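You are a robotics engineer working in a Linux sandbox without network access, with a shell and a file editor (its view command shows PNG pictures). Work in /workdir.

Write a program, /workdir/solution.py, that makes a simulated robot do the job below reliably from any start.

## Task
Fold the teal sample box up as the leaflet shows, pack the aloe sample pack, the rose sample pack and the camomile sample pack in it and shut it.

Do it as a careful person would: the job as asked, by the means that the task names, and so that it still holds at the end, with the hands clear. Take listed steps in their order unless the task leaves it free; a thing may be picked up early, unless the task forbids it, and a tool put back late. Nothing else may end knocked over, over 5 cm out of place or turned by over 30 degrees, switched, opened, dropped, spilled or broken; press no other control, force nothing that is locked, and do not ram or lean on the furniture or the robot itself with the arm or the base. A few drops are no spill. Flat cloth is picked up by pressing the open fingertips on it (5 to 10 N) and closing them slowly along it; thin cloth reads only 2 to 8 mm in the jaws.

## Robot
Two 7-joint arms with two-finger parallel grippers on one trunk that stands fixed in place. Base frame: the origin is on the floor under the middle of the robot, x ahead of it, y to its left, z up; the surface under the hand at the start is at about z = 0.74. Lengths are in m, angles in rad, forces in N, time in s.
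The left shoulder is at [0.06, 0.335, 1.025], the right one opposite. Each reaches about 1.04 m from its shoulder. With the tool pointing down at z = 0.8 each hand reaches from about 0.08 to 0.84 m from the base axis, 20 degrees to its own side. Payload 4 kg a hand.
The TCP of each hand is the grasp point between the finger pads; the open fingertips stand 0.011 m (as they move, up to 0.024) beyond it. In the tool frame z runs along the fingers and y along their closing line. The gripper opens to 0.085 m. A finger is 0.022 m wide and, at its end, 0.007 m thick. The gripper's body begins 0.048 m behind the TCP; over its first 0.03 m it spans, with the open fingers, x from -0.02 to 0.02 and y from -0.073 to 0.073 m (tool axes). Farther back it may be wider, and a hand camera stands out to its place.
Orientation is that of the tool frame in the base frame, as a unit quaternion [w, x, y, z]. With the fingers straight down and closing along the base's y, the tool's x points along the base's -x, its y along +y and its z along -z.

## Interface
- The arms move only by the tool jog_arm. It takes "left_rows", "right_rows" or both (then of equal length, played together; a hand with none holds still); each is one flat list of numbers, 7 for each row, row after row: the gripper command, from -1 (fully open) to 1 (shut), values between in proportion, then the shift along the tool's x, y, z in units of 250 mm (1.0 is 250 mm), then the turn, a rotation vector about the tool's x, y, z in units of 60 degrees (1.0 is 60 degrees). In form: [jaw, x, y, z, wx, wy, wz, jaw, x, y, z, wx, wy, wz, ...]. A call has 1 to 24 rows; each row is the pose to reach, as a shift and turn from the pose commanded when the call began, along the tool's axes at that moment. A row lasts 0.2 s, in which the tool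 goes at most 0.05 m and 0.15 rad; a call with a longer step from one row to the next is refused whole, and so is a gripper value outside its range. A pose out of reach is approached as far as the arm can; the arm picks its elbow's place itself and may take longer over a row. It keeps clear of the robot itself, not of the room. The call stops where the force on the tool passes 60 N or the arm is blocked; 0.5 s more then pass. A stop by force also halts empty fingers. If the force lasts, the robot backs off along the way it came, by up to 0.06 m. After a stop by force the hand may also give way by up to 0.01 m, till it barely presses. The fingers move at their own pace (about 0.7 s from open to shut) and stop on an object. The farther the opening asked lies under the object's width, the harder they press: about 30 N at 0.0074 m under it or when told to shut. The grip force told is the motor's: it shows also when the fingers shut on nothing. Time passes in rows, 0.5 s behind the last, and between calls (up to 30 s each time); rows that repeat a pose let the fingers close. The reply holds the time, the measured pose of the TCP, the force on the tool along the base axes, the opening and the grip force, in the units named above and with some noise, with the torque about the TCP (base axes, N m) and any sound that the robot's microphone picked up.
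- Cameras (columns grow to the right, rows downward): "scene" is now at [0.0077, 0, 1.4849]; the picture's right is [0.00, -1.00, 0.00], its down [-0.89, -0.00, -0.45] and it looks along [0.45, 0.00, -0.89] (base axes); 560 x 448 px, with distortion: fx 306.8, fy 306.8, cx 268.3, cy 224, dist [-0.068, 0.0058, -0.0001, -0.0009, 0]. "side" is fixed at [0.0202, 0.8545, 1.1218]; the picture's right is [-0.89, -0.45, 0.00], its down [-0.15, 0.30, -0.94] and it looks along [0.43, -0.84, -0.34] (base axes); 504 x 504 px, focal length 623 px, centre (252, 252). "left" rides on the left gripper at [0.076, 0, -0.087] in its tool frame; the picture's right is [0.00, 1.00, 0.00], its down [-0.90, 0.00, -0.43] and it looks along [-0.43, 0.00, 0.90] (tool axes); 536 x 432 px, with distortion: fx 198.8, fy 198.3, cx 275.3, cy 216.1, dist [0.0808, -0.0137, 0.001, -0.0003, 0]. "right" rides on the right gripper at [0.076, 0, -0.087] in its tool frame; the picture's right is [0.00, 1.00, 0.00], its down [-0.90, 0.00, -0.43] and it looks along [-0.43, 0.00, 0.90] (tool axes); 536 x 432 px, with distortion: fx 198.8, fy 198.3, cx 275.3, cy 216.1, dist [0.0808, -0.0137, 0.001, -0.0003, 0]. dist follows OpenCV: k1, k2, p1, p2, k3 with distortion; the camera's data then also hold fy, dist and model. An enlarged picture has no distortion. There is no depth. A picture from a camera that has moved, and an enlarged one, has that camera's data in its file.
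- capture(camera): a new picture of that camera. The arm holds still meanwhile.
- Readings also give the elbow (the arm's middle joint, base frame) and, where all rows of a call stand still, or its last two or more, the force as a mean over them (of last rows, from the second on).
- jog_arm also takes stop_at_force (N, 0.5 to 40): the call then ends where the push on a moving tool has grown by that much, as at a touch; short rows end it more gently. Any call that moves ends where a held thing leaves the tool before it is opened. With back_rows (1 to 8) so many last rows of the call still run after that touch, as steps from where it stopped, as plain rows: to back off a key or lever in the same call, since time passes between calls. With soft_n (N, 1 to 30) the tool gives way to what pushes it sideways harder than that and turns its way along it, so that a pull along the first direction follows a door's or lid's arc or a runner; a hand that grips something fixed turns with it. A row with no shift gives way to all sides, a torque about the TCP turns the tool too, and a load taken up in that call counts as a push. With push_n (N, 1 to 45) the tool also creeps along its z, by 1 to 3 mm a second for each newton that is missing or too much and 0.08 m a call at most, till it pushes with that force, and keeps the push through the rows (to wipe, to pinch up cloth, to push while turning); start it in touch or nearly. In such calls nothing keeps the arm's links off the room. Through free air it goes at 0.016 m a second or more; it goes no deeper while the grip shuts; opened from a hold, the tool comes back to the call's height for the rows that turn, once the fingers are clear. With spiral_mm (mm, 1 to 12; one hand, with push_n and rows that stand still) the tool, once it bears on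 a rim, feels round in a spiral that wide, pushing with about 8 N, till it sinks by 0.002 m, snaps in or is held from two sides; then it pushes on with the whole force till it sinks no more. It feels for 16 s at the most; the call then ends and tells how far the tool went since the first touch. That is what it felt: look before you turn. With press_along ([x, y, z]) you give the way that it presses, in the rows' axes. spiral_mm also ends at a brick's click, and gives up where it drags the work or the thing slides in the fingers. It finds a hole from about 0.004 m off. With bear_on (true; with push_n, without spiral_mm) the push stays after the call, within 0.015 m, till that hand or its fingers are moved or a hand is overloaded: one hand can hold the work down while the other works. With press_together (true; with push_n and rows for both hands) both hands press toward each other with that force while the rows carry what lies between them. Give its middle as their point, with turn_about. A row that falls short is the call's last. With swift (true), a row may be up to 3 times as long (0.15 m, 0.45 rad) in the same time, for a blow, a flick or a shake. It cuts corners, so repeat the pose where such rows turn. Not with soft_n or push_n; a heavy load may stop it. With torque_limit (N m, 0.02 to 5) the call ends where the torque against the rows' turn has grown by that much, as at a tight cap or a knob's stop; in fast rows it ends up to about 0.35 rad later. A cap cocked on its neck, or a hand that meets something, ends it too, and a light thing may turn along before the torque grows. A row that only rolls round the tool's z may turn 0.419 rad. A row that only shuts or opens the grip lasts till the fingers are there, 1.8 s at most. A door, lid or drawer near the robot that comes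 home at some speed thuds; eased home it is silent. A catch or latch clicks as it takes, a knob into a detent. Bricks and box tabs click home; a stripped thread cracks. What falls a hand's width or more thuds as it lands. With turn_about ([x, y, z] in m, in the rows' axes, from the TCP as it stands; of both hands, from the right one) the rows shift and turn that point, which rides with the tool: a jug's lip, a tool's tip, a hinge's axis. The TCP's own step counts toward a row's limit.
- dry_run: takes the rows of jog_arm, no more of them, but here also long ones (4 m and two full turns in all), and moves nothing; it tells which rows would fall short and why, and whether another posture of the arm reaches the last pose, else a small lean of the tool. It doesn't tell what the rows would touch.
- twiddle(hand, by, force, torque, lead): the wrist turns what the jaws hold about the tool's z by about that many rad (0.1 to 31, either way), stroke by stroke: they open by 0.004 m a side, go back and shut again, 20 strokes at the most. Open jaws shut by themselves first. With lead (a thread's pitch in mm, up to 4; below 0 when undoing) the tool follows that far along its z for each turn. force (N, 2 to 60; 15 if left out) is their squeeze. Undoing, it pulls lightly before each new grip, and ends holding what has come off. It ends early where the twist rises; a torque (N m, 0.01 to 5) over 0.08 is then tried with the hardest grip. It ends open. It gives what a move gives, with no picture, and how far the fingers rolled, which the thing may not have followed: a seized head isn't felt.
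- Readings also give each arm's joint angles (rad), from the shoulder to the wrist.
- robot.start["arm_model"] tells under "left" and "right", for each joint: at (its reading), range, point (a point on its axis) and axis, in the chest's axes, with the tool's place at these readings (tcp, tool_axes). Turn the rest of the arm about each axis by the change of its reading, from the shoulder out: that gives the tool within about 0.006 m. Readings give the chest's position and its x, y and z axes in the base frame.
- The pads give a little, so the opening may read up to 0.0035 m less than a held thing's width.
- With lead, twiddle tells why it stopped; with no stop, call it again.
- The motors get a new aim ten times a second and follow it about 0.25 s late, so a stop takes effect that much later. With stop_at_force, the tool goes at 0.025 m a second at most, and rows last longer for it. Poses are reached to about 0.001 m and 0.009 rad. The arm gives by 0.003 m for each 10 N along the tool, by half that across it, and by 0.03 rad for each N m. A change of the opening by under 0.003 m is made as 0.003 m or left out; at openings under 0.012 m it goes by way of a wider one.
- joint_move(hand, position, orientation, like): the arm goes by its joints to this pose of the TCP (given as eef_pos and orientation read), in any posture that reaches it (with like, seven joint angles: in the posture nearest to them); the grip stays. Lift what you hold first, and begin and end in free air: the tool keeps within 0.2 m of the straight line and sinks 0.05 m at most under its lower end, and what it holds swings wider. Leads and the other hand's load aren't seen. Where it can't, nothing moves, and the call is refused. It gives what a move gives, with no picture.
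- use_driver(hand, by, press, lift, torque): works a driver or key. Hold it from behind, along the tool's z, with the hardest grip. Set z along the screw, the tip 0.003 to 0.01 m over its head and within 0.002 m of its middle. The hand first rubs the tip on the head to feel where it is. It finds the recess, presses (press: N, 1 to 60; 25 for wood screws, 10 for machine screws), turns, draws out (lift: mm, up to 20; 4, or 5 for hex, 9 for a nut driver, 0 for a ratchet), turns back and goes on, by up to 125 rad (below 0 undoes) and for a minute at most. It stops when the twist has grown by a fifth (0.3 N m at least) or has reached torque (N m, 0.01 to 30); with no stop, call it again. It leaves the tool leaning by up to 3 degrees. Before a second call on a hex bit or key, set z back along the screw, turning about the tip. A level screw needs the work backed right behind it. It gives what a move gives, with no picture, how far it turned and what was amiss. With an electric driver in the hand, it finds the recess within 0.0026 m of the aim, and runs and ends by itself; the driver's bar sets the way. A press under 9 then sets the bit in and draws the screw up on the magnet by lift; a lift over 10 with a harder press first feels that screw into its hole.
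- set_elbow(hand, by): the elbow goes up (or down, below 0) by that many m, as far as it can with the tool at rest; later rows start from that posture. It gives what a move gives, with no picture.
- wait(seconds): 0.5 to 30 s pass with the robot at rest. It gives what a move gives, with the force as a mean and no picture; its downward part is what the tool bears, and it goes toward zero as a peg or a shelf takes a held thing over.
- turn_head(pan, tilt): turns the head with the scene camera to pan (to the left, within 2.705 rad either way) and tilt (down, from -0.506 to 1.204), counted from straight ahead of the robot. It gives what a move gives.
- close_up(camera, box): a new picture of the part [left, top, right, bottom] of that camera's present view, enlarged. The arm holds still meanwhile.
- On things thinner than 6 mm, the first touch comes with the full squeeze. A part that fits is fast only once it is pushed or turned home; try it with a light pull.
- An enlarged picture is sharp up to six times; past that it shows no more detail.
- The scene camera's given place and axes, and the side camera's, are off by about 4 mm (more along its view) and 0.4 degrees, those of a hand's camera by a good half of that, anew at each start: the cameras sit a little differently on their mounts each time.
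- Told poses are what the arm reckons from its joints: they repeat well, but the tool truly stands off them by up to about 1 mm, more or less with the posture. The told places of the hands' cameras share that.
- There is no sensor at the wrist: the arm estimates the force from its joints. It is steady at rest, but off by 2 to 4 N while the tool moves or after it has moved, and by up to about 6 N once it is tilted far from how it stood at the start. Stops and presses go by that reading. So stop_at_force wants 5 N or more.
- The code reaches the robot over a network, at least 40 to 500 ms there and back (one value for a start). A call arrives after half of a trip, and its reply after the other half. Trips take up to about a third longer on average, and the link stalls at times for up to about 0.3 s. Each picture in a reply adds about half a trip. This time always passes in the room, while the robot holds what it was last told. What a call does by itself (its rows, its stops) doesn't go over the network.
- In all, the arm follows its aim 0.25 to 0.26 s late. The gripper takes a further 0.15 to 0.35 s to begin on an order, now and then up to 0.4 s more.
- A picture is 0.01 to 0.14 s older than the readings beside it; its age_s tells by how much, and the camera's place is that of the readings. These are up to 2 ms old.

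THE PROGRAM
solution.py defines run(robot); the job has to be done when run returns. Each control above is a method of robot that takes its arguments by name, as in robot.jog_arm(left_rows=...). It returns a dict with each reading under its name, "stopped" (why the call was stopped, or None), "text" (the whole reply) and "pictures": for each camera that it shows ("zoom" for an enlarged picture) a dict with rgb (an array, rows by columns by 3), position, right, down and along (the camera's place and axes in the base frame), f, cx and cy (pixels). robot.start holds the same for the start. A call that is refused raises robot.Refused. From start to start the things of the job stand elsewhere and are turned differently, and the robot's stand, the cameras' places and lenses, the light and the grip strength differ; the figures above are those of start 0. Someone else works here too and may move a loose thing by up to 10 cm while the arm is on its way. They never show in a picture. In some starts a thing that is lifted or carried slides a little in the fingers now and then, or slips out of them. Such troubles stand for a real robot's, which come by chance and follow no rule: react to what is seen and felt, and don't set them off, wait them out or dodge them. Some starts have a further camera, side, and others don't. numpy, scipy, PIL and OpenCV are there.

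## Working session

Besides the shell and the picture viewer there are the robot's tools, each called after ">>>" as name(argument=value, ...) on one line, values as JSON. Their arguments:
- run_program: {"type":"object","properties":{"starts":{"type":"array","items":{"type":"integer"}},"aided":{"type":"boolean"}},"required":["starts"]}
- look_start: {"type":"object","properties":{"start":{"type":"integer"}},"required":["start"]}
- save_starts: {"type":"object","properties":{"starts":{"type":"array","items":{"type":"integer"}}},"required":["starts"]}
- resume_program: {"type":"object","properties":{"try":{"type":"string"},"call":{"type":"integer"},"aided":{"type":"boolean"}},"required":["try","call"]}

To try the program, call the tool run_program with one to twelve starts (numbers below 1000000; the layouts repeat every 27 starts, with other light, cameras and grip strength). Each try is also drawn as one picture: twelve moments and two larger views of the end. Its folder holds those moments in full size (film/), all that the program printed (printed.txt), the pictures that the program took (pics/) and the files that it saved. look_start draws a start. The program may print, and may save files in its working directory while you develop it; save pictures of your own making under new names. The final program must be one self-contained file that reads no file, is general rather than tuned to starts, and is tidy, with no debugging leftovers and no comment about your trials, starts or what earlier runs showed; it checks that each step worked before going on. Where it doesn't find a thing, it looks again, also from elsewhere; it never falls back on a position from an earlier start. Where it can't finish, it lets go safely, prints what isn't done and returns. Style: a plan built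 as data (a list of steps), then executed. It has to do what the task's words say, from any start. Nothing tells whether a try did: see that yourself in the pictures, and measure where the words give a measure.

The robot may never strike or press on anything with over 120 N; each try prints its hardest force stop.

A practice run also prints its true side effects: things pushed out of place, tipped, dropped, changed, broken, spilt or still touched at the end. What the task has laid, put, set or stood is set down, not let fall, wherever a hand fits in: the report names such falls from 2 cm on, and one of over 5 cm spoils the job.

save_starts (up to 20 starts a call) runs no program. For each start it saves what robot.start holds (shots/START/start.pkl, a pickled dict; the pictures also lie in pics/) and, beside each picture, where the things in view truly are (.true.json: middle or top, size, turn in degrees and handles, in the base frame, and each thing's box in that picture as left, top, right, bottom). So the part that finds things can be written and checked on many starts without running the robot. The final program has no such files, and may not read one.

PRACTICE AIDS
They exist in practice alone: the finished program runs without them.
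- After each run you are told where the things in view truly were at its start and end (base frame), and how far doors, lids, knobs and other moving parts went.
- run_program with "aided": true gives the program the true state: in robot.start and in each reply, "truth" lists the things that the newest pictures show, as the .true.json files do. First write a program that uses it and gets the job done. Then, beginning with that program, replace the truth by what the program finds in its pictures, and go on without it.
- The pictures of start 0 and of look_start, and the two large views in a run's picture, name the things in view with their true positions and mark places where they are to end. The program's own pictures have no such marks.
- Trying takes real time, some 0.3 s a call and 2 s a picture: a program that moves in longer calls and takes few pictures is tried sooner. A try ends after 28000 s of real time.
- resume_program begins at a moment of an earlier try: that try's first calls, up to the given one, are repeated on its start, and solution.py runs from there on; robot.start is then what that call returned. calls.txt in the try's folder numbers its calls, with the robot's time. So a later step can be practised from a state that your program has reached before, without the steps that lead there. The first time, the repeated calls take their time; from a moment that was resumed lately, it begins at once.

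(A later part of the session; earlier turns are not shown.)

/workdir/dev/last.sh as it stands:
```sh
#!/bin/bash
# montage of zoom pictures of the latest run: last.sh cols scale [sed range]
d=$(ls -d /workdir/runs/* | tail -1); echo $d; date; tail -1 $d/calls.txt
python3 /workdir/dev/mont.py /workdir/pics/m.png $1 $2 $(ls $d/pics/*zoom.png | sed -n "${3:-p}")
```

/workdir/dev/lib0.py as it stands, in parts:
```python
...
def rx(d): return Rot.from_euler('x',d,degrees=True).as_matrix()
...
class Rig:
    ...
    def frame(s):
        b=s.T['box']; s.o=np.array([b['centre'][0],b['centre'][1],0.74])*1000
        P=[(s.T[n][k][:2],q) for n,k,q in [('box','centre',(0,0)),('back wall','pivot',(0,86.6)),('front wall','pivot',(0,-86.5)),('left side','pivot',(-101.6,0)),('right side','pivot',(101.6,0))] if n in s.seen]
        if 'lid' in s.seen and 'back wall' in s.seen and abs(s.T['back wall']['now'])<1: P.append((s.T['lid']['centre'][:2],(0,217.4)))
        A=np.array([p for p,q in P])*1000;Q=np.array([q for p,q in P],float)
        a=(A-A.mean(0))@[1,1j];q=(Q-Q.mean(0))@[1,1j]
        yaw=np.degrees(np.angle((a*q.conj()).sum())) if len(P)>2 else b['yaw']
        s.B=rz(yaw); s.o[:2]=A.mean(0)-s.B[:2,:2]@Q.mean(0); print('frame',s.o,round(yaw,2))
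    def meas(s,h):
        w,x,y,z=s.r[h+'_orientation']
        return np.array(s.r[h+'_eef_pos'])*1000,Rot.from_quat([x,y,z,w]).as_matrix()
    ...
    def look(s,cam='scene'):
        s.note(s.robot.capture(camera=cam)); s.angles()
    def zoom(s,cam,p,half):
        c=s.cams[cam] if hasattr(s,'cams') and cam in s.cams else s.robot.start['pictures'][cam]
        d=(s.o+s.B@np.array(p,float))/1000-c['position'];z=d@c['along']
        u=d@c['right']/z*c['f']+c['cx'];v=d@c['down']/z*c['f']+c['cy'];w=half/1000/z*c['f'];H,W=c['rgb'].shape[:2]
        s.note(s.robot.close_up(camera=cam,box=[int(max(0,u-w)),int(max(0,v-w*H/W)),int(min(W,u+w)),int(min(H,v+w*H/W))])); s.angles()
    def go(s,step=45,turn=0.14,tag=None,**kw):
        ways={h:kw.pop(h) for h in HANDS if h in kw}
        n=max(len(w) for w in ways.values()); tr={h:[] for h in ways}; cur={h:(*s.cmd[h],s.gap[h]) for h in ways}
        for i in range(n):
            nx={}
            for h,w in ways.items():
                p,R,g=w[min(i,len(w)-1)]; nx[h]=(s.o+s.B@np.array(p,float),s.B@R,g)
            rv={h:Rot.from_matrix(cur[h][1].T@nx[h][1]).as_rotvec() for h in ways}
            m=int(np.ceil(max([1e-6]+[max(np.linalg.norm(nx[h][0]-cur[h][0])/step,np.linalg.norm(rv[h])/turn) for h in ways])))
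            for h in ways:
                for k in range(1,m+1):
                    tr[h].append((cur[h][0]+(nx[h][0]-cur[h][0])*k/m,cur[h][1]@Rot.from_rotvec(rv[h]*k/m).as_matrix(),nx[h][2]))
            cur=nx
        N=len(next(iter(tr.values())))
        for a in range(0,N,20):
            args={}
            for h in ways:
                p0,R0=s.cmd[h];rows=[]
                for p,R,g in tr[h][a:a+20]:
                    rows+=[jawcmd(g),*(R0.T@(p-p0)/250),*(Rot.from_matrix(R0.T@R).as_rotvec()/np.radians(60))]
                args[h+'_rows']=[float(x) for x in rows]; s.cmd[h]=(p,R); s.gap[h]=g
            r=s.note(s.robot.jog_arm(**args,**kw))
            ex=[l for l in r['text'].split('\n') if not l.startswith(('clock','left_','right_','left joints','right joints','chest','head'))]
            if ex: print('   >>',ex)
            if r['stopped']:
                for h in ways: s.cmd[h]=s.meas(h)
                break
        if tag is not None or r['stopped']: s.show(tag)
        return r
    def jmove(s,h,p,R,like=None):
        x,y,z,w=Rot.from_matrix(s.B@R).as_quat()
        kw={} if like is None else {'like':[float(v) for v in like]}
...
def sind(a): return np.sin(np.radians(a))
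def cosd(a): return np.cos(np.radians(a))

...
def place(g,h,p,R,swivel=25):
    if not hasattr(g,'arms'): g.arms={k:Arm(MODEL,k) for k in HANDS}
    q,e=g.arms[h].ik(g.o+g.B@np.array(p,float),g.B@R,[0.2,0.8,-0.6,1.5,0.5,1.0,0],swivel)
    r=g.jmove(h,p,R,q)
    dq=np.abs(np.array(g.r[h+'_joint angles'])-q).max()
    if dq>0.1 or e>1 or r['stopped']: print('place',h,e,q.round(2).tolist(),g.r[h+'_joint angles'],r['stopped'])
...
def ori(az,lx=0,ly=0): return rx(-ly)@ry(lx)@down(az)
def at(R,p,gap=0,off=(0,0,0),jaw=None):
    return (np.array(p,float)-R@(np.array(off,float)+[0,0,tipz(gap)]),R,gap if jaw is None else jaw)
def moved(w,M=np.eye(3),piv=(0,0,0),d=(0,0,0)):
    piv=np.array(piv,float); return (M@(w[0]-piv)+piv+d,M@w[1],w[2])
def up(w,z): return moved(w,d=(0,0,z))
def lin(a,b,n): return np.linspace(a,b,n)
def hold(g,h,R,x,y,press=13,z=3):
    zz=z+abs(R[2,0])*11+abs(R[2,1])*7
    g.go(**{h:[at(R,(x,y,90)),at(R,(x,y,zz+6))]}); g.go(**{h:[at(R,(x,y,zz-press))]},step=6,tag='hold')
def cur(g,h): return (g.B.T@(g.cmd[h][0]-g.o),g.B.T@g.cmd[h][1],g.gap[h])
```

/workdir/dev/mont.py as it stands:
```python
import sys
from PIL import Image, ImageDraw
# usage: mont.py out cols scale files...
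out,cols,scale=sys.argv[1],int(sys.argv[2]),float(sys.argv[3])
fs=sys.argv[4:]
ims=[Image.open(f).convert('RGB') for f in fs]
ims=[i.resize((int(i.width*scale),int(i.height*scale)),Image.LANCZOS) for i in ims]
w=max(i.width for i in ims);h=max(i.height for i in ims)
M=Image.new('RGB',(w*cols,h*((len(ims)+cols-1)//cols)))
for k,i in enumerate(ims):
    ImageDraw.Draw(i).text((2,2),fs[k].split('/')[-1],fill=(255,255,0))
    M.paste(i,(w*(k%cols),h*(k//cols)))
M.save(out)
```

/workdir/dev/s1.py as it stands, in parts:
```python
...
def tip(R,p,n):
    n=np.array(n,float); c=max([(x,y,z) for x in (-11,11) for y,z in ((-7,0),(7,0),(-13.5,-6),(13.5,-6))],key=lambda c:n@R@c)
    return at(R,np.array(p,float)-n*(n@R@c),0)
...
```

View /workdir/pics/m.png

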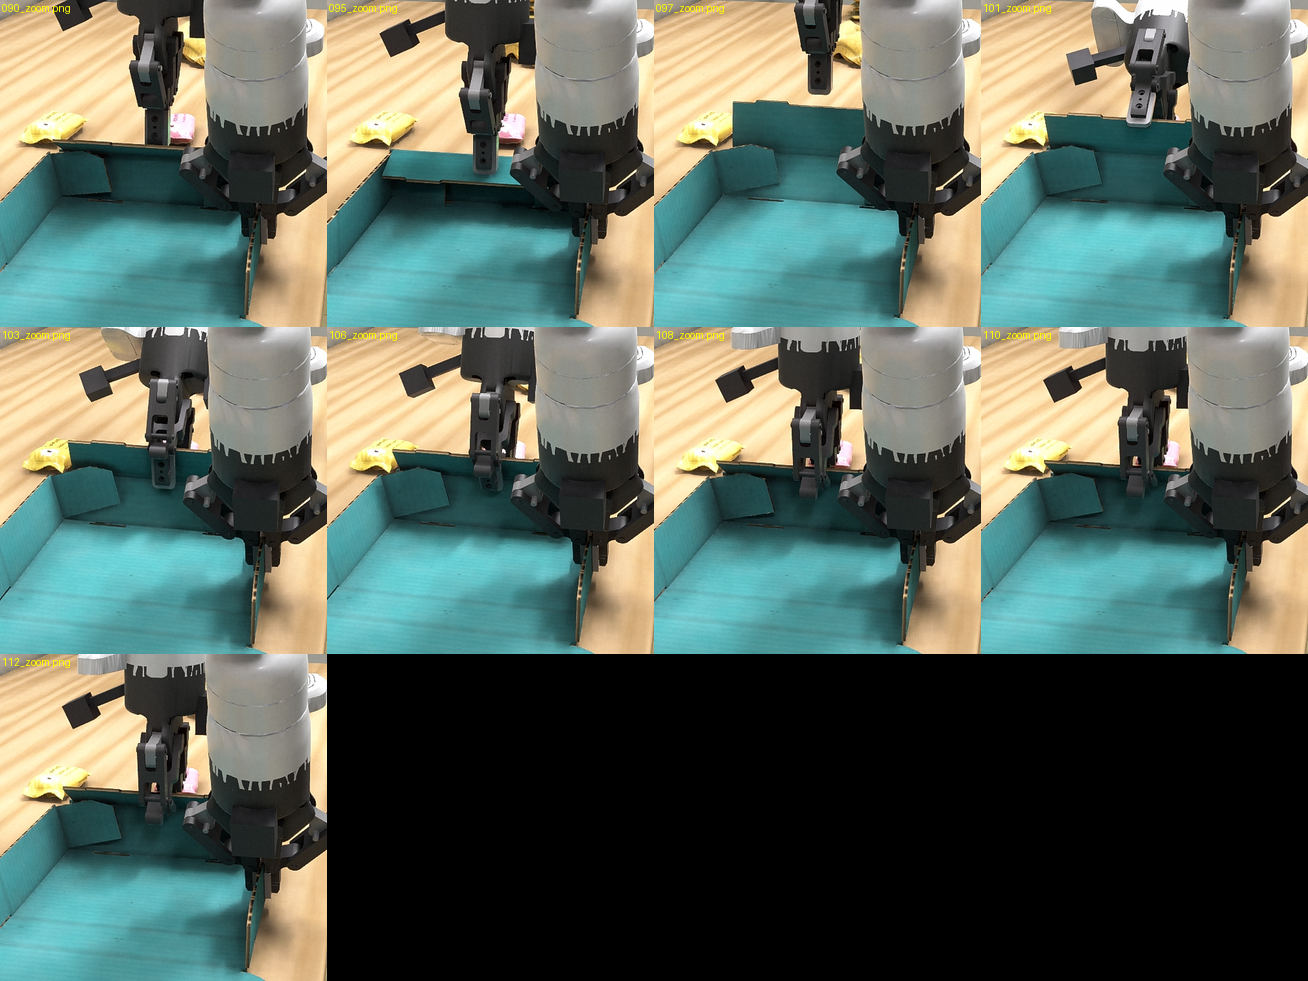

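```bash
cd /workdir && sed -n 28,36p runs/013_start26/calls.txt; cat > dev/e1.py <<'EOF'
def run(robot):
    g=Rig(robot); g.frame()
    def P(A,r=40): return tip(ori(0),(101.6+r*cosd(A)+1.5*sind(A),0,1.5+r*sind(A)-1.5*cosd(A)),(-sind(A),0,cosd(A)))
    for A in (145,155,165,175,185,195):
        g.go(left=[P(A)],step=3,tag=f'A{A}'); g.zoom('side',(100,80,10),60)
    g.go(left=[P(a) for a in lin(190,80,8)]+[up(P(70),100)],step=15); g.look(); g.look('side')
EOF
cat dev/lib0.py dev/s1.py dev/e1.py > solution.py
```

```text
28 70.5 s jog_arm
29 70.8 s capture
30 75.8 s jog_arm
31 77.8 s jog_arm
32 78.1 s capture
33 81.9 s jog_arm
34 83.0 s jog_arm
35 83.4 s capture
36 85.9 s jog_arm
```

>>> resume_program(try="013_start26", call=32, aided=true)

```text
start 26: the program ran to its end; ended at 97 s after 18 calls; force stops 0; side effects: sample box is still touched; sample box left side is still touched; picture: runs/018_start26/film.png
truly, at the start (base frame, m): teal sample box middle [0.484, 0.105, 0.741], turned 2.0 degrees; aloe sample pack middle [0.409, -0.161, 0.752], turned -88.0 degrees; teal sample box inside top [0.484, 0.107, 0.743], turned 2.0 degrees; rose sample pack middle [0.492, -0.164, 0.752], turned -82.0 degrees; camomile sample pack middle [0.632, -0.136, 0.752], turned -95.0 degrees; teal sample box inner wall middle [0.488, -0.061, 0.741], turned to -0.0 degrees (shut 90.0, open 0.0); teal sample box wall top middle [0.488, -0.034, 0.741], turned to -0.0 degrees (shut 90.0, open 0.0); teal sample box back wall middle [0.481, 0.216, 0.741], turned to -0.0 degrees (shut 90.0, open 0.0); teal sample box right back ear middle [0.606, 0.219, 0.741], turned to 0.0 degrees (shut 90.0, open 0.0); teal sample box front wall middle [0.487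, -0.006, 0.741], turned to -0.0 degrees (shut 90.0, open 0.0); teal sample box right side middle [0.61, 0.109, 0.741], turned to 0.0 degrees (shut 90.0, open 0.0); teal sample box lid middle [0.478, 0.322, 0.741], turned to 0.0 degrees (shut 90.0, open 0.0); teal sample box right front ear middle [0.613, -0.004, 0.741], turned to -0.0 degrees (shut 90.0, open 0.0); teal sample box left back ear middle [0.355, 0.212, 0.741], turned to 0.0 degrees (shut 90.0, open 0.0); teal sample box right lid wing middle [0.593, 0.329, 0.741], turned to 0.0 degrees (shut 90.0, open 0.0); teal sample box left side middle [0.358, 0.102, 0.741], turned to 0.0 degrees (shut 90.0, open 0.0)
truly, at the end (base frame, m): teal sample box middle [0.425, 0.106, 0.741], turned -1.0 degrees; aloe sample pack middle [0.409, -0.161, 0.752], turned -88.0 degrees; teal sample box inside top [0.425, 0.108, 0.743], turned -1.0 degrees; rose sample pack middle [0.492, -0.164, 0.752], turned -82.0 degrees; camomile sample pack middle [0.632, -0.136, 0.752], turned -95.0 degrees; teal sample box left side middle [0.324, 0.107, 0.766], turned to 91.1 degrees (shut 90.0, open 0.0); teal sample box left back ear middle [0.324, 0.218, 0.766], turned to -1.0 degrees (shut 90.0, open 0.0); teal sample box left front ear middle [0.322, -0.005, 0.766], turned to -1.0 degrees (shut 90.0, open 0.0); teal sample box right side middle [0.523, 0.105, 0.766], turned to 96.3 degrees (shut 90.0, open 0.0); teal sample box back wall middle [0.426, 0.217, 0.741], turned to 0.0 degrees (shut 90.0, open 0.0); teal sample box front wall middle [0.424, -0.005, 0.742], turned to 0.3 degrees (shut 90.0, open 0.0); teal sample box wall top middle [0.423, -0.033, 0.742], turned to -0.0 degrees (shut 90.0, open 0.0); teal sample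 box right front ear middle [0.543, 0.001, 0.768], turned to -44.1 degrees (shut 90.0, open 0.0); teal sample box right back ear middle [0.544, 0.208, 0.768], turned to -44.1 degrees (shut 90.0, open 0.0); teal sample box inner wall middle [0.423, -0.06, 0.742], turned to -0.0 degrees (shut 90.0, open 0.0); teal sample box left lid wing middle [0.311, 0.328, 0.742], turned to 1.4 degrees (shut 90.0, open 0.0)
truly, parts that move: teal sample box inner wall turns from 90 (shut) to 0 (open) degrees: -0 at the start, -0 to -0 on the way, -0 at the end; teal sample box wall top turns from 90 (shut) to 0 (open) degrees: -0 at the start, -0 to -0 on the way, -0 at the end; teal sample box back wall turns from 90 (shut) to 0 (open) degrees: -0 at the start, -0.1 to 2.6 on the way, 0 at the end; teal sample box right back ear turns from 90 (shut) to 0 (open) degrees: 0 at the start, -78.9 to 0.2 on the way, -44.1 at the end; teal sample box front wall turns from 90 (shut) to 0 (open) degrees: -0 at the start, -0 to 0.8 on the way, 0.3 at the end; teal sample box right side turns from 90 (shut) to 0 (open) degrees: 0 at the start, 0 to 162.5 on the way, 96.3 at the end; teal sample box lid turns from 90 (shut) to 0 (open) degrees: 0 at the start, 0 to 0 on the way, -0 at the end; teal sample box right front ear turns from 90 (shut) to 0 (open) degrees: -0 at the start, -78.9 to -0 on the way, -44.1 at the end
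frame [420.4 105.4 740. ] -0.3
A145 t 82.4 | l [77.1 -0.2 54.5] F[ 9.7 -0.   4.9] g0.0 | r [-70.9   0.9  20.4] F[-10.9  -5.4  26.2] g63.6 
    {'left side': 101, 'right side': 143, 'right back ear': -18, 'right front ear': -18} [-0.4 -0.4  1. ] 0.0 0
A155 t 84.2 | l [73.9  0.  50.9] F[11.6  0.8  9.7] g0.0 | r [-70.9   0.9  20.4] F[-10.7  -5.5  26.6] g63.6 
    {'left side': 101, 'right side': 149, 'right back ear': -36, 'right front ear': -36} [-0.4 -0.4  1. ] 0.0 0
A165 t 86.2 | l [68.8 -0.2 42.7] F[ 9.5  1.7 10.7] g0.0 | r [-70.9   0.9  20.4] F[-10.9  -5.2  26.2] g63.6 
    {'left side': 101, 'right side': 160, 'right back ear': -75, 'right front ear': -75} [-0.4 -0.4  1. ] 0.0 0
A175 t 88.1 | l [68.2 -0.4 41.2] F[ 8.8  4.2 24.4] g0.0 | r [-70.9   1.   20.4] F[-10.7  -5.1  26.2] g63.6 
    {'left side': 101, 'right side': 162, 'right back ear': -79, 'right front ear': -79} [-0.4 -0.4  1. ] 0.0 0
A185 t 90.0 | l [68.  -0.4 40.7] F[ 7.3  6.2 35.2] g0.0 | r [-70.9   1.   20.4] F[-10.2  -5.3  25.9] g63.6 
    {'left side': 100, 'right side': 162, 'right back ear': -79, 'right front ear': -79} [-0.4 -0.4  1. ] 0.0 0
A195 t 91.8 | l [68.  -0.5 40.6] F[ 3.6  7.2 46.2] g0.0 | r [-70.9   1.   20.4] F[-10.1  -4.9  25.6] g63.6 
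    {'left side': 100, 'right side': 162, 'right back ear': -79, 'right front ear': -79} [-0.4 -0.4  1. ] 0.0 0
    {'left side': 91, 'right side': 96, 'right front ear': -44, 'right back ear': -44} [4.6 0.6 1. ] -1.0 0
    {'left side': 91, 'right side': 96, 'right front ear': -44, 'right back ear': -44} [4.6 0.6 1. ] -1.0 0
```

```bash
cd /workdir && dev/last.sh 3 0.7
```

```text
/workdir/runs/018_start26
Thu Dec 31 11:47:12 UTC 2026
50 97.0 s capture
```

View /workdir/pics/m.png

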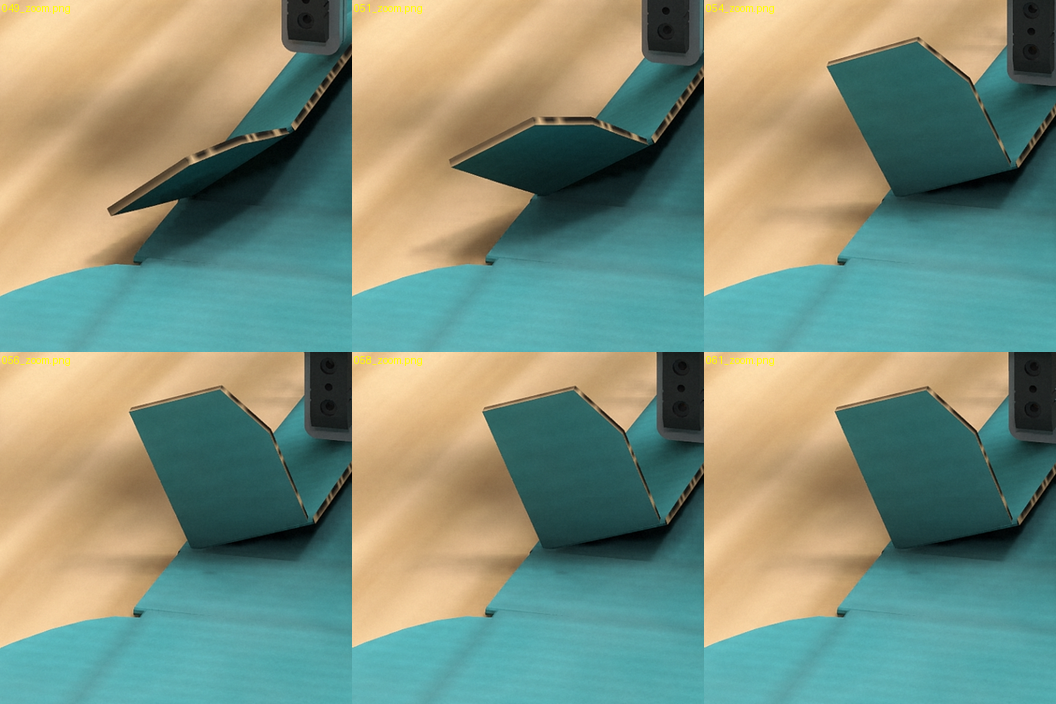

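```bash
cd /workdir
python3 - <<'EOF'
import re
s=open('dev/lib0.py').read()
s=s.replace("""        for a in range(0,N,20):
            args={}""","""        a=0
        while a<N:
            args={}""")
s=s.replace("""                for h in ways: s.cmd[h]=s.meas(h)
                break
""","""                for h in ways: s.cmd[h]=s.meas(h)
                if 'left the tool' not in r['stopped']: break
                k=a+int(r['stopped'].split('row ')[1].split()[0].strip(':'))-1
                return s.go(step,turn,tag,**{h:[(s.B.T@(p-s.o),s.B.T@R,gp) for p,R,gp in tr[h][k:]] for h in ways},**kw)
            a+=20
""")
open('dev/lib0.py','w').write(s)
EOF
cat > dev/s1.py <<'EOF'
def tip(R,p,n):
    n=np.array(n,float); c=max([(x,y,z) for x in (-11,11) for y,z in ((-7,0),(7,0),(-13.5,-6),(13.5,-6))],key=lambda c:n@R@c)
    return at(R,np.array(p,float)-n*(n@R@c),0)
def SP(R,sx,A,r=40,y=0): return tip(R,(sx*(101.6+r*cosd(A)+1.5*sind(A)),y,1.5+r*sind(A)-1.5*cosd(A)),(-sx*sind(A),0,cosd(A)))
def s_push(g):
    R=ori(0)
    place(g,'left',(170,75,200),R); place(g,'right',(-150,-150,200),ori(90))
    g.go(left=[at(R,(170,75,10),85),at(R,(170,75,0.3),85)]); g.go(left=[at(R,(161.5-62,75,0.3),85)],step=8,tag='pushed')
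    g.go(left=[at(R,(105,75,3),85),at(R,(105,75,150),0)]); g.look(); g.frame()
def s_near(g):
    hold(g,'left',ori(0,10,10),60,0)
    def W(x,z,lean,gap): return at(ori(90,-lean),(x,0,z),gap,(0,-gap/2,0))
    g.go(right=[W(-153,100,15,85),W(-153,10,15,85)]); g.go(right=[W(-153,-15,15,85)],step=10)
    g.go(right=[W(-101.6-49*cosd(a)+4+5,49*sind(a)-15,15,85) for a in lin(0,50,11)]+[W(-112,28,10,50),W(-96,33,10,35),W(-88,33,10,35)],step=5,tag='100'); g.look(); g.frame()
    R=ori(90,-12)
    g.go(right=[W(-135,33,10,35),W(-135,70,10,35),at(R,(-165,0,70)),at(R,(-165,0,25))])
    g.go(right=[SP(R,-1,a) for a in lin(50,140,12)]+[SP(R,-1,a) for a in lin(144,156,4)]+[SP(R,-1,156)]*16,tag='over'); g.look()
    g.go(right=[SP(R,-1,a) for a in lin(150,70,6)]+[up(SP(R,-1,70),40)]); g.look(); g.frame()
def s_far(g):
    G=at(ori(90,0,-10),(-101.6,0,12),3,jaw=0)
    g.go(right=[(up(G,60)[0],G[1],40)]); g.go(right=[(G[0],G[1],40),G,G,G],step=20,tag='grip')
    RL=ori(0,15)
    def W(x,z,R=RL): return at(R,(x,0,z),0,(-11,0,0))
    g.go(left=[up(cur(g,'left'),50),W(165,40),W(165,8)])
    g.go(right=[moved(G,rx(-a),(0,300,0)) for a in lin(0,8,5)],tag='lift'); 
    g.go(left=[W(142,8)],step=5,tag='touch')
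    g.go(right=[moved(G,rx(-a),(0,300,0)) for a in lin(8,0,9)],left=[W(x,8) for x in lin(142,140,9)],tag='lower')
    def H(gap,z): return at(ori(90),(-103.5,0,z),gap,(0,-gap/2,0))
    g.go(right=[H(gp,14) for gp in lin(8,60,14)]+[H(60,14)],tag='opened'); g.look()
    g.go(left=[W(136,8)],tag='pre')
    g.go(right=[H(60,z) for z in lin(14,-12,8)],left=[W(x,8) for x in lin(136,128,8)],tag='press'); g.look()
    g.go(left=[W(101.6+49*cosd(a)-15,49*sind(a)-16) for a in lin(30,55,6)],step=3,tag='55'); g.look(); g.frame()
    R=ori(0)
    g.go(left=[SP(R,1,a) for a in lin(80,140,8)]+[SP(R,1,a) for a in lin(144,156,4)]+[SP(R,1,156)]*16,tag='over'); g.look()
    g.go(left=[SP(R,1,a) for a in lin(150,70,6)]+[up(SP(R,1,70),110)])
    c=cur(g,'right'); g.go(right=[up(c,26),moved(c,d=(-15,0,26)),moved(c,d=(-15,0,110))]); g.look(); g.frame()
def ear(g,h,R,sx,sy,A=150,r=42,z=22,A0=-45):
    def E(a):
        n=np.array([-sx*cosd(a),-sy*sind(a),0]); d=np.array([-sx*sind(a),sy*cosd(a),0])
        ext=abs(n@R[:,0])*11+abs(n@R[:,1])*11
        return at(R,np.array([sx*101.6,sy*83.2,z])+r*d-n*(1.5+ext),0)
    g.go(**{h:[up(E(A0),70),E(A0)]})
    g.go(**{h:[E(a) for a in lin(A0,A,18)]+[E(A)]*2},tag='ear'); g.look()
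    g.go(**{h:[E(a) for a in lin(A,50,8)]+[up(E(50),70)]}); g.look()
def s_fears(g):
    g.go(right=[up(cur(g,'right'),30),((-100,-120,150),ori(90),0)])
    hold(g,'left',ori(0,0,25),0,60,8)
    ear(g,'right',ori(90),-1,-1); ear(g,'right',ori(90),1,-1)
    g.go(left=[up(cur(g,'left'),100)]); g.look(); g.frame()
def chain(h1,h2,h3,r,off=1.5):
    a=np.cumsum([h1,h2,h3]); L=np.array([48.9,6.8,r])
    return -86.4-(L*cosd(a)).sum()-off*sind(a[2]), 1.5+(L*sind(a)).sum()-off*cosd(a[2])
def T5(h1,h2,h3,az,lean,r=32):
    a=h1+h2+h3; return tip(ori(az,0,-lean),[0,*chain(h1,h2,h3,r)],[0,sind(a),cosd(a)])
def s_front(g):
    RL=ori(-90,0,30); RR=ori(90,0,-40); X=0
    G=at(RL,(-101.6,10,16),3,jaw=0)
    place(g,'left',up(G,100)[0],RL)
    g.go(left=[(up(G,60)[0],RL,45),(G[0],RL,45)],step=20); g.go(left=[G,G,G],tag='grip')
    D=np.array([25,45,0.])
    def L(a,d): return moved(G,rx(-a),(0,339,0),D*d)
    g.go(left=[L(5,0),L(5,1)],step=10,tag='moved'); g.o=g.o+g.B@D; g.look()
    def F(y,z,s): return at(RR,(X,y,z),0,(11,0,-s))
    g.go(right=[F(-205,110,0),F(-205,36,0)]); g.go(right=[F(-180,36,0)],step=6,tag='under')
    g.go(left=[L(a,0) for a in lin(5,-0.3,6)],right=[F(*chain(a,5,4,47),15) for a in lin(26,45,8)],tag='curl')
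    g.go(right=[T5(a,6,5,az,l) for a,az,l in zip(lin(50,92,12),lin(90,0,12),lin(40,30,12))],tag='up'); g.look('side')
    g.go(right=[T5(92,a,b,0,l,28) for a,b,l in zip(lin(10,55,10),lin(6,15,10),lin(30,0,10))],tag='over'); g.look('side')
    g.go(right=[T5(91,a,b,0,0,28) for a,b in ((60,15),(70,15),(80,15),(90,15),(90,22),(90,28))],tag='pre'); g.zoom('side',(0,-100,40),160)
EOF
cat > dev/e1.py <<'EOF'
def run(robot):
    g=Rig(robot); g.frame()
    s_push(g); s_near(g); s_far(g); s_fears(g); s_front(g)
    for b in (40,52,64):
        g.go(right=[T5(90,90,b,0,0,28)],step=3,tag=f'b{b}'); g.zoom('side',(0,-100,40),160)
EOF
cat dev/lib0.py dev/s1.py dev/e1.py > solution.py
```

```text
(no output)
```

>>> run_program(starts=[26], aided=true)

```text
start 26: the program ran to its end; ended at 159 s after 75 calls; force stops 0; side effects: sample box inner is still touched; sample box left side is still touched; picture: runs/019_start26/film.png
truly, at the start (base frame, m): teal sample box middle [0.484, 0.105, 0.741], turned 2.0 degrees; aloe sample pack middle [0.409, -0.161, 0.752], turned -88.0 degrees; teal sample box inside top [0.484, 0.107, 0.743], turned 2.0 degrees; rose sample pack middle [0.492, -0.164, 0.752], turned -82.0 degrees; camomile sample pack middle [0.632, -0.136, 0.752], turned -95.0 degrees; teal sample box inner wall middle [0.488, -0.061, 0.741], turned to -0.0 degrees (shut 90.0, open 0.0); teal sample box wall top middle [0.488, -0.034, 0.741], turned to -0.0 degrees (shut 90.0, open 0.0); teal sample box back wall middle [0.481, 0.216, 0.741], turned to -0.0 degrees (shut 90.0, open 0.0); teal sample box right back ear middle [0.606, 0.219, 0.741], turned to 0.0 degrees (shut 90.0, open 0.0); teal sample box front wall middle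 [0.487, -0.006, 0.741], turned to -0.0 degrees (shut 90.0, open 0.0); teal sample box right side middle [0.61, 0.109, 0.741], turned to 0.0 degrees (shut 90.0, open 0.0); teal sample box lid middle [0.478, 0.322, 0.741], turned to 0.0 degrees (shut 90.0, open 0.0); teal sample box right front ear middle [0.613, -0.004, 0.741], turned to -0.0 degrees (shut 90.0, open 0.0); teal sample box left back ear middle [0.355, 0.212, 0.741], turned to 0.0 degrees (shut 90.0, open 0.0); teal sample box right lid wing middle [0.593, 0.329, 0.741], turned to 0.0 degrees (shut 90.0, open 0.0); teal sample box left side middle [0.358, 0.102, 0.741], turned to 0.0 degrees (shut 90.0, open 0.0)
truly, at the end (base frame, m): teal sample box middle [0.453, 0.151, 0.741], turned 1.0 degrees; aloe sample pack middle [0.409, -0.161, 0.752], turned -88.0 degrees; teal sample box inside top [0.453, 0.153, 0.743], turned 1.0 degrees; rose sample pack middle [0.492, -0.164, 0.752], turned -82.0 degrees; camomile sample pack middle [0.632, -0.136, 0.752], turned -95.0 degrees; teal sample box left side middle [0.352, 0.149, 0.766], turned to 90.0 degrees (shut 90.0, open 0.0); teal sample box inner wall middle [0.454, 0.091, 0.776], turned to 25.9 degrees (shut 90.0, open 0.0); teal sample box wall top middle [0.454, 0.068, 0.79], turned to 98.5 degrees (shut 90.0, open 0.0); teal sample box front wall middle [0.454, 0.065, 0.766], turned to 90.5 degrees (shut 90.0, open 0.0); teal sample box right front ear middle [0.526, 0.069, 0.766], turned to 90.0 degrees (shut 90.0, open 0.0); teal sample box left front ear middle [0.382, 0.067, 0.766], turned to 90.0 degrees (shut 90.0, open 0.0); teal sample box left back ear middle [0.344, 0.259, 0.766], turned to -11.9 degrees (shut 90.0, open 0.0);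 teal sample box right side middle [0.554, 0.153, 0.766], turned to 90.4 degrees (shut 90.0, open 0.0); teal sample box back wall middle [0.451, 0.262, 0.741], turned to -0.0 degrees (shut 90.0, open 0.0); teal sample box right back ear middle [0.559, 0.263, 0.766], turned to -12.8 degrees (shut 90.0, open 0.0); teal sample box left lid wing middle [0.334, 0.37, 0.742], turned to 1.0 degrees (shut 90.0, open 0.0)
truly, parts that move: teal sample box inner wall turns from 90 (shut) to 0 (open) degrees: -0 at the start, -0 to 25.9 on the way, 25.9 at the end; teal sample box wall top turns from 90 (shut) to 0 (open) degrees: -0 at the start, -0 to 98.6 on the way, 98.5 at the end; teal sample box back wall turns from 90 (shut) to 0 (open) degrees: -0 at the start, -0.2 to 2.4 on the way, -0 at the end; teal sample box right back ear turns from 90 (shut) to 0 (open) degrees: 0 at the start, -29.9 to 0.2 on the way, -12.8 at the end; teal sample box front wall turns from 90 (shut) to 0 (open) degrees: -0 at the start, -0 to 90.9 on the way, 90.5 at the end; teal sample box right side turns from 90 (shut) to 0 (open) degrees: 0 at the start, 0 to 147.3 on the way, 90.4 at the end; teal sample box lid turns from 90 (shut) to 0 (open) degrees: 0 at the start, 0 to 1.5 on the way, 0 at the end; teal sample box right front ear turns from 90 (shut) to 0 (open) degrees: -0 at the start, -29.9 to 143.3 on the way, 90 at the end
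 [-0.2  0.   2. ] 1.0 0
frame [428.2 104.9 740. ] 0.59
grip t 131.1 | l [-101.8   21.5   36.7] F[ 0.8 -2.9 -0.2] g3.2 | r [  79.8 -123.1  115.7] F[-0.4 -0.8  0.3] g0.0 
moved t 133.8 | l [-76.6  70.7  64.7] F[ 1.9 -3.4  0.8] g2.8 | r [  79.8 -123.1  115.7] F[-0.4 -0.9  0.4] g0.0 
    {'left side': 86, 'left back ear': -12, 'right front ear': 77, 'left front ear': 77, 'back wall': 2, 'right side': 81} [-0.7  0.8 25. ] 0.0 6
under t 138.5 | l [-101.6   26.6   64.4] F[ 2. -2.  0.] g3.2 | r [   0.3 -204.1   47.1] F[ 1.2 -0.4  0.6] g0.0 
curl t 140.9 | l [-100.7   21.9   37. ] F[ 2.1 -2.6  5. ] g3.2 | r [  -0.8 -168.2   79. ] F[ 1.  -1.9 -1.2] g0.0 
up t 147.1 | l [-101.2   22.1   36.6] F[ 2.1 -2.   3.8] g3.2 | r [ -0.4 -95.3 111. ] F[-0.1 -1.8  0.8] g0.0 
    {'left side': 90, 'inner wall': 5, 'wall top': 6, 'front wall': 90, 'left back ear': -12, 'left front ear': 90, 'right front ear': 91, 'right side': 78} [0.3 0.8 2. ] 1.0 0
over t 150.6 | l [-101.3   23.    36.5] F[ 0.5 -0.5  2.5] g3.2 | r [  1.  -55.1  92.8] F[-0.4 -4.7  5. ] g0.0 
    {'left side': 90, 'inner wall': 19, 'wall top': 47, 'front wall': 91, 'left back ear': -12, 'right front ear': 99, 'left front ear': 97, 'right side': 80, 'right back ear': -13} [0.3 2.8 1. ] 1.0 0
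pre t 153.2 | l [-101.2   22.9   36.4] F[ 0.7 -0.   1.8] g3.2 | r [  0.6 -50.8  68.6] F[-1.6 -1.1  5.5] g0.0 
    {'left side': 90, 'inner wall': 16, 'wall top': 91, 'front wall': 90, 'right front ear': 94, 'left front ear': 90, 'left back ear': -12, 'right side': 89, 'right back ear': -13} [0.3 1.8 1. ] 1.0 0
b40 t 154.9 | l [-100.7   22.2   36.5] F[ 1.3 -0.6 -0.3] g3.2 | r [  0.6 -52.4  65.1] F[-0.9  0.3  6.6] g0.0 
    {'left side': 90, 'inner wall': 16, 'wall top': 97, 'front wall': 90, 'right front ear': 94, 'left front ear': 90, 'left back ear': -12, 'right side': 90, 'right back ear': -13} [0.3 0.8 2. ] 1.0 0
b52 t 156.6 | l [-100.8   21.9   36.4] F[ 3.2 -1.6  5.1] g3.2 | r [  0.5 -53.4  63.1] F[-0.6  0.7  9.3] g0.0 
    {'left side': 90, 'inner wall': 19, 'wall top': 98, 'front wall': 90, 'right front ear': 92, 'left front ear': 90, 'left back ear': -12, 'right side': 90, 'right back ear': -13} [0.3 0.8 1. ] 1.0 0
b64 t 158.3 | l [-100.8   21.8   36.3] F[ 1.9 -2.2  5.2] g3.2 | r [  0.5 -54.2  60.7] F[-1.5  2.2 10.4] g0.0 
    {'left side': 90, 'inner wall': 26, 'wall top': 99, 'front wall': 90, 'right front ear': 90, 'left front ear': 90, 'left back ear': -12, 'right side': 90, 'right back ear': -13} [0.3 0.8 2. ] 1.0 0
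```

```bash
cd /workdir && dev/last.sh 4 0.65
```

```text
/workdir/runs/019_start26
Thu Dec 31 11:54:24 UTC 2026
75 158.7 s close_up
```

View /workdir/pics/m.png

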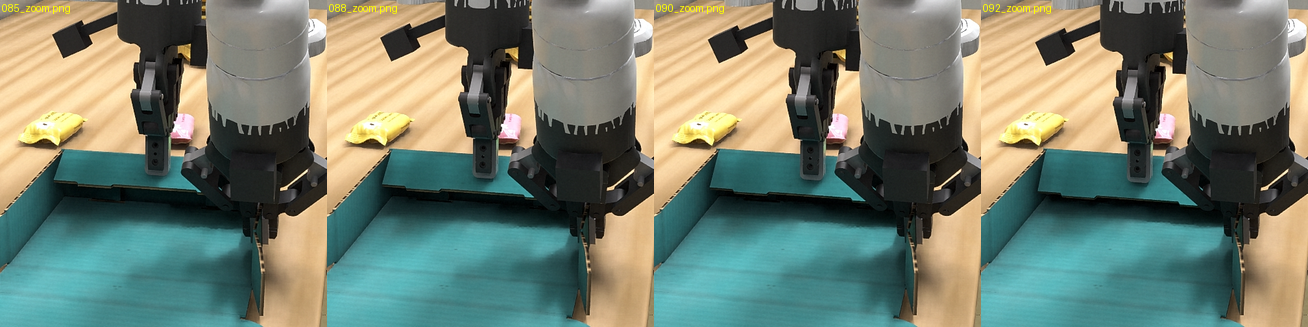

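```bash
cd /workdir && head -40 runs/019_start26/printed.txt | cut -c1-170; cat >> dev/s1.py <<'EOF'
def s_tuck(g):
    def S(y,z,lam,gap,jaw=None): return at(ori(0,0,-lam),(0,y,z),gap,(0,gap/2,0),jaw)
    g.go(right=[moved(cur(g,'right'),d=(0,-8,30)),moved(cur(g,'right'),d=(0,-45,62)),moved(cur(g,'right'),d=(0,-90,80))],step=15,tag='off'); g.zoom('side',(0,-100,40),160)
    g.go(right=[S(-175,110,50,85),S(-166,66,50,85)]); g.go(right=[S(-114,23,50,85),S(-86,24,50,85)],step=8,tag='back'); g.zoom('side',(0,-100,40),160)
    def C(s):
        y,z=chain(90,min(90,s-8),max(8,s-90),28); return S(-86.5,24,np.degrees(np.arctan2(z-24,y+86.5)),np.hypot(z-24,y+86.5))
    g.go(right=[C(68)]*3,tag='c68'); g.zoom('side',(0,-100,40),160)
    for a,b in ((68,100),(100,130),(130,165)):
        g.go(right=[C(s) for s in lin(a,b,8)],tag=f'c{b}'); g.zoom('side',(0,-100,40),160)
    g.go(right=[S(-87.5,23,0,10,0)]*3,tag='pinch'); g.zoom('side',(0,-100,40),160)
    g.go(right=[(*S(-87.5,23,0,10)[:2],40)]*3,tag='let'); g.zoom('side',(0,-100,40),160)
EOF
cat > dev/e1.py <<'EOF'
def run(robot):
    g=Rig(robot); g.frame()
    s_tuck(g)
EOF
cat dev/lib0.py dev/s1.py dev/e1.py > solution.py
```

```text
frame [483.7 105.1 740. ] 1.57
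pushed t 20.9 | l [99.8 75.1 11.1] F[2.8 1.3 3.3] g85.2 | r [-149.7 -150.2  200.1] F[ 0.2 -1.1 -0.1] g85.2 
    {} [-62.6   1.6   2. ] 1.0 0
frame [421.4 105.4 740. ] 0.91
hold t 27.2 | l [64.4  3.7 27.7] F[-4.8  2.6 26.6] g0.0 | r [ -86.5 -153.   200.2] F[-0.  -0.5  0.2] g85.2 
100 t 36.7 | l [69.5  2.5 28. ] F[ 1.3 -0.2 22.3] g0.0 | r [-79.    1.6  57.4] F[-6.3 -0.3 -1.9] g35.6 
    {'left side': 98} [ 5.6 -1.5  1. ] 1.0 0
frame [426.8 104.1 740. ] 0.54
over t 47.2 | l [64.3  4.3 28. ] F[ 1.8 -0.3 22. ] g0.0 | r [-74.4   0.9  48.2] F[-7.5 -3.3  8. ] g0.0 
    {'left side': 147, 'left back ear': -28, 'left front ear': -28} [ 0.2 -0.1  1. ] 1.0 0
    {'left side': 70, 'left back ear': -12, 'left front ear': -12} [ 0.2 -0.1  1. ] 1.0 0
frame [427.2 104.3 740. ] 0.59
grip t 55.4 | l [63.8  4.  28. ] F[ 1.4  0.1 22.5] g0.0 | r [-102.1   -3.9   35.6] F[0.  0.  0.4] g3.2 
lift t 59.6 | l [182.   -0.2  27.7] F[0.3 0.5 0.6] g0.0 | r [-102.4    5.    77.8] F[-0.7 -0.5  0.7] g2.8 
touch t 61.4 | l [160.5  -0.   28.3] F[ 3.7 -0.  -0.5] g0.0 | r [-103.3    4.6   77.8] F[-2.7 -1.1  0.5] g2.8 
lower t 64.0 | l [159.3   0.4  27.9] F[ 4.9 -2.1  0.7] g0.0 | r [-104.    -3.5   36. ] F[-3.6 -0.5  1.3] g2.8 
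opened t 68.0 | l [158.1  -0.1  27.8] F[3.3 0.7 0.4] g0.0 | r [-74.9   0.7  32.4] F[-3.7 -0.4  0.1] g60.8 
    {'left side': 100, 'left back ear': -12, 'left front ear': -12} [-3.2  0.8 12. ] 0.0 5
pre t 69.6 | l [154.8   0.3  28.7] F[4.8 0.3 0.1] g0.0 | r [-75.9   0.9  32.4] F[-5.3 -0.   0.1] g60.8 
press t 72.5 | l [148.9   0.7  28.6] F[ 8.7 -0.3 -0.7] g0.0 | r [-76.    1.9  21.1] F[-9.3 -6.5 27.1] g63.2 
    {'left side': 117, 'right side': 32, 'left back ear': -12, 'left front ear': -12} [-6.2  0.8  1. ] 0.0 0
55 t 76.0 | l [134.    0.7  44.6] F[ 6.   0.3 -1.6] g0.0 | r [-76.    2.1  21.1] F[-9.4 -6.4 27. ] g63.2 
    {'left side': 117, 'right side': 58, 'left back ear': -12, 'left front ear': -12} [-6.2  1.8  1. ] 0.0 0
frame [420.8 105.6 740. ] 0.44
over t 84.1 | l [73.9 -0.1 52. ] F[8.4 2.  6.4] g0.0 | r [-69.7   0.9  20.9] F[-9.5 -5.7 26.1] g63.2 
    {'left side': 114, 'right side': 147, 'right back ear': -30, 'right front ear': -30, 'left back ear': -12, 'left front ear': -12} [0.2 0.4 1. ] 0.0 0
   >> ['stopped in row 2 (right hand): the held thing left the tool; the commanded pose is now the measured one']
    {'left side': 85, 'right side': 85, 'left front ear': -12, 'left back ear': -12, 'right back ear': -13, 'right front ear': -13} [ 7.2 -0.6  2. ] 1.0 0
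frame [428.2 105.  740. ] 0.6
hold t 97.3 | l [ 0.7 68.6 25.4] F[-1.  -2.5 15. ] g0.0 | r [-100.7 -120.3  150. ] F[ 0.2 -0.4  0.2] g0.0 
ear t 103.8 | l [ 0.8 68.7 25.3] F[-0.6 -2.5 15.1] g0.0 | r [-66.6 -55.7  46.2] F[ 0.7 -0.6 -0.3] g0.0 
    {'left front ear': 144, 'left side': 81, 'right back ear': -13, 'left back ear': -12, 'right side': 85, 'right front ear': -13} [-0.2  0.   1. ] 1.0 0
    {'left front ear': 77, 'right back ear': -13, 'left back ear': -12, 'right side': 85, 'left side': 81} [-0.2  0.   1. ] 1.0 0
ear t 114.8 | l [ 1.  68.7 25.3] F[-0.3 -2.5 15. ] g0.0 | r [ 65.7 -55.   45.9] F[-0.3 -1.   0.9] g0.0 
    {'right front ear': 143, 'right side': 81, 'right back ear': -13, 'left back ear': -12, 'left side': 81, 'left front ear': 77} [-0.2  0.   1. ] 1.0 0
    {'right front ear': 77, 'right back ear': -13, 'left back ear': -12, 'right side': 81, 'left side': 81, 'left front ear': 77} [-0.2  0.   1. ] 1.0 0
    {'right front ear': 77, 'right back ear': -13, 'left back ear': -12, 'right side': 81, 'left side': 81, 'left front ear': 77} [-0.2  0.   2. ] 1.0 0
frame [428.2 104.9 740. ] 0.59
grip t 131.1 | l [-101.8   21.5   36.7] F[ 0.8 -2.9 -0.2] g3.2 | r [  79.8 -123.1  115.7] F[-0.4 -0.8  0.3] g0.0 
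moved t 133.8 | l [-76.6  70.7  64.7] F[ 1.9 -3.4  0.8] g2.8 | r [  79.8 -123.1  115.7] F[-0.4 -0.9  0.4] g0.0 
```

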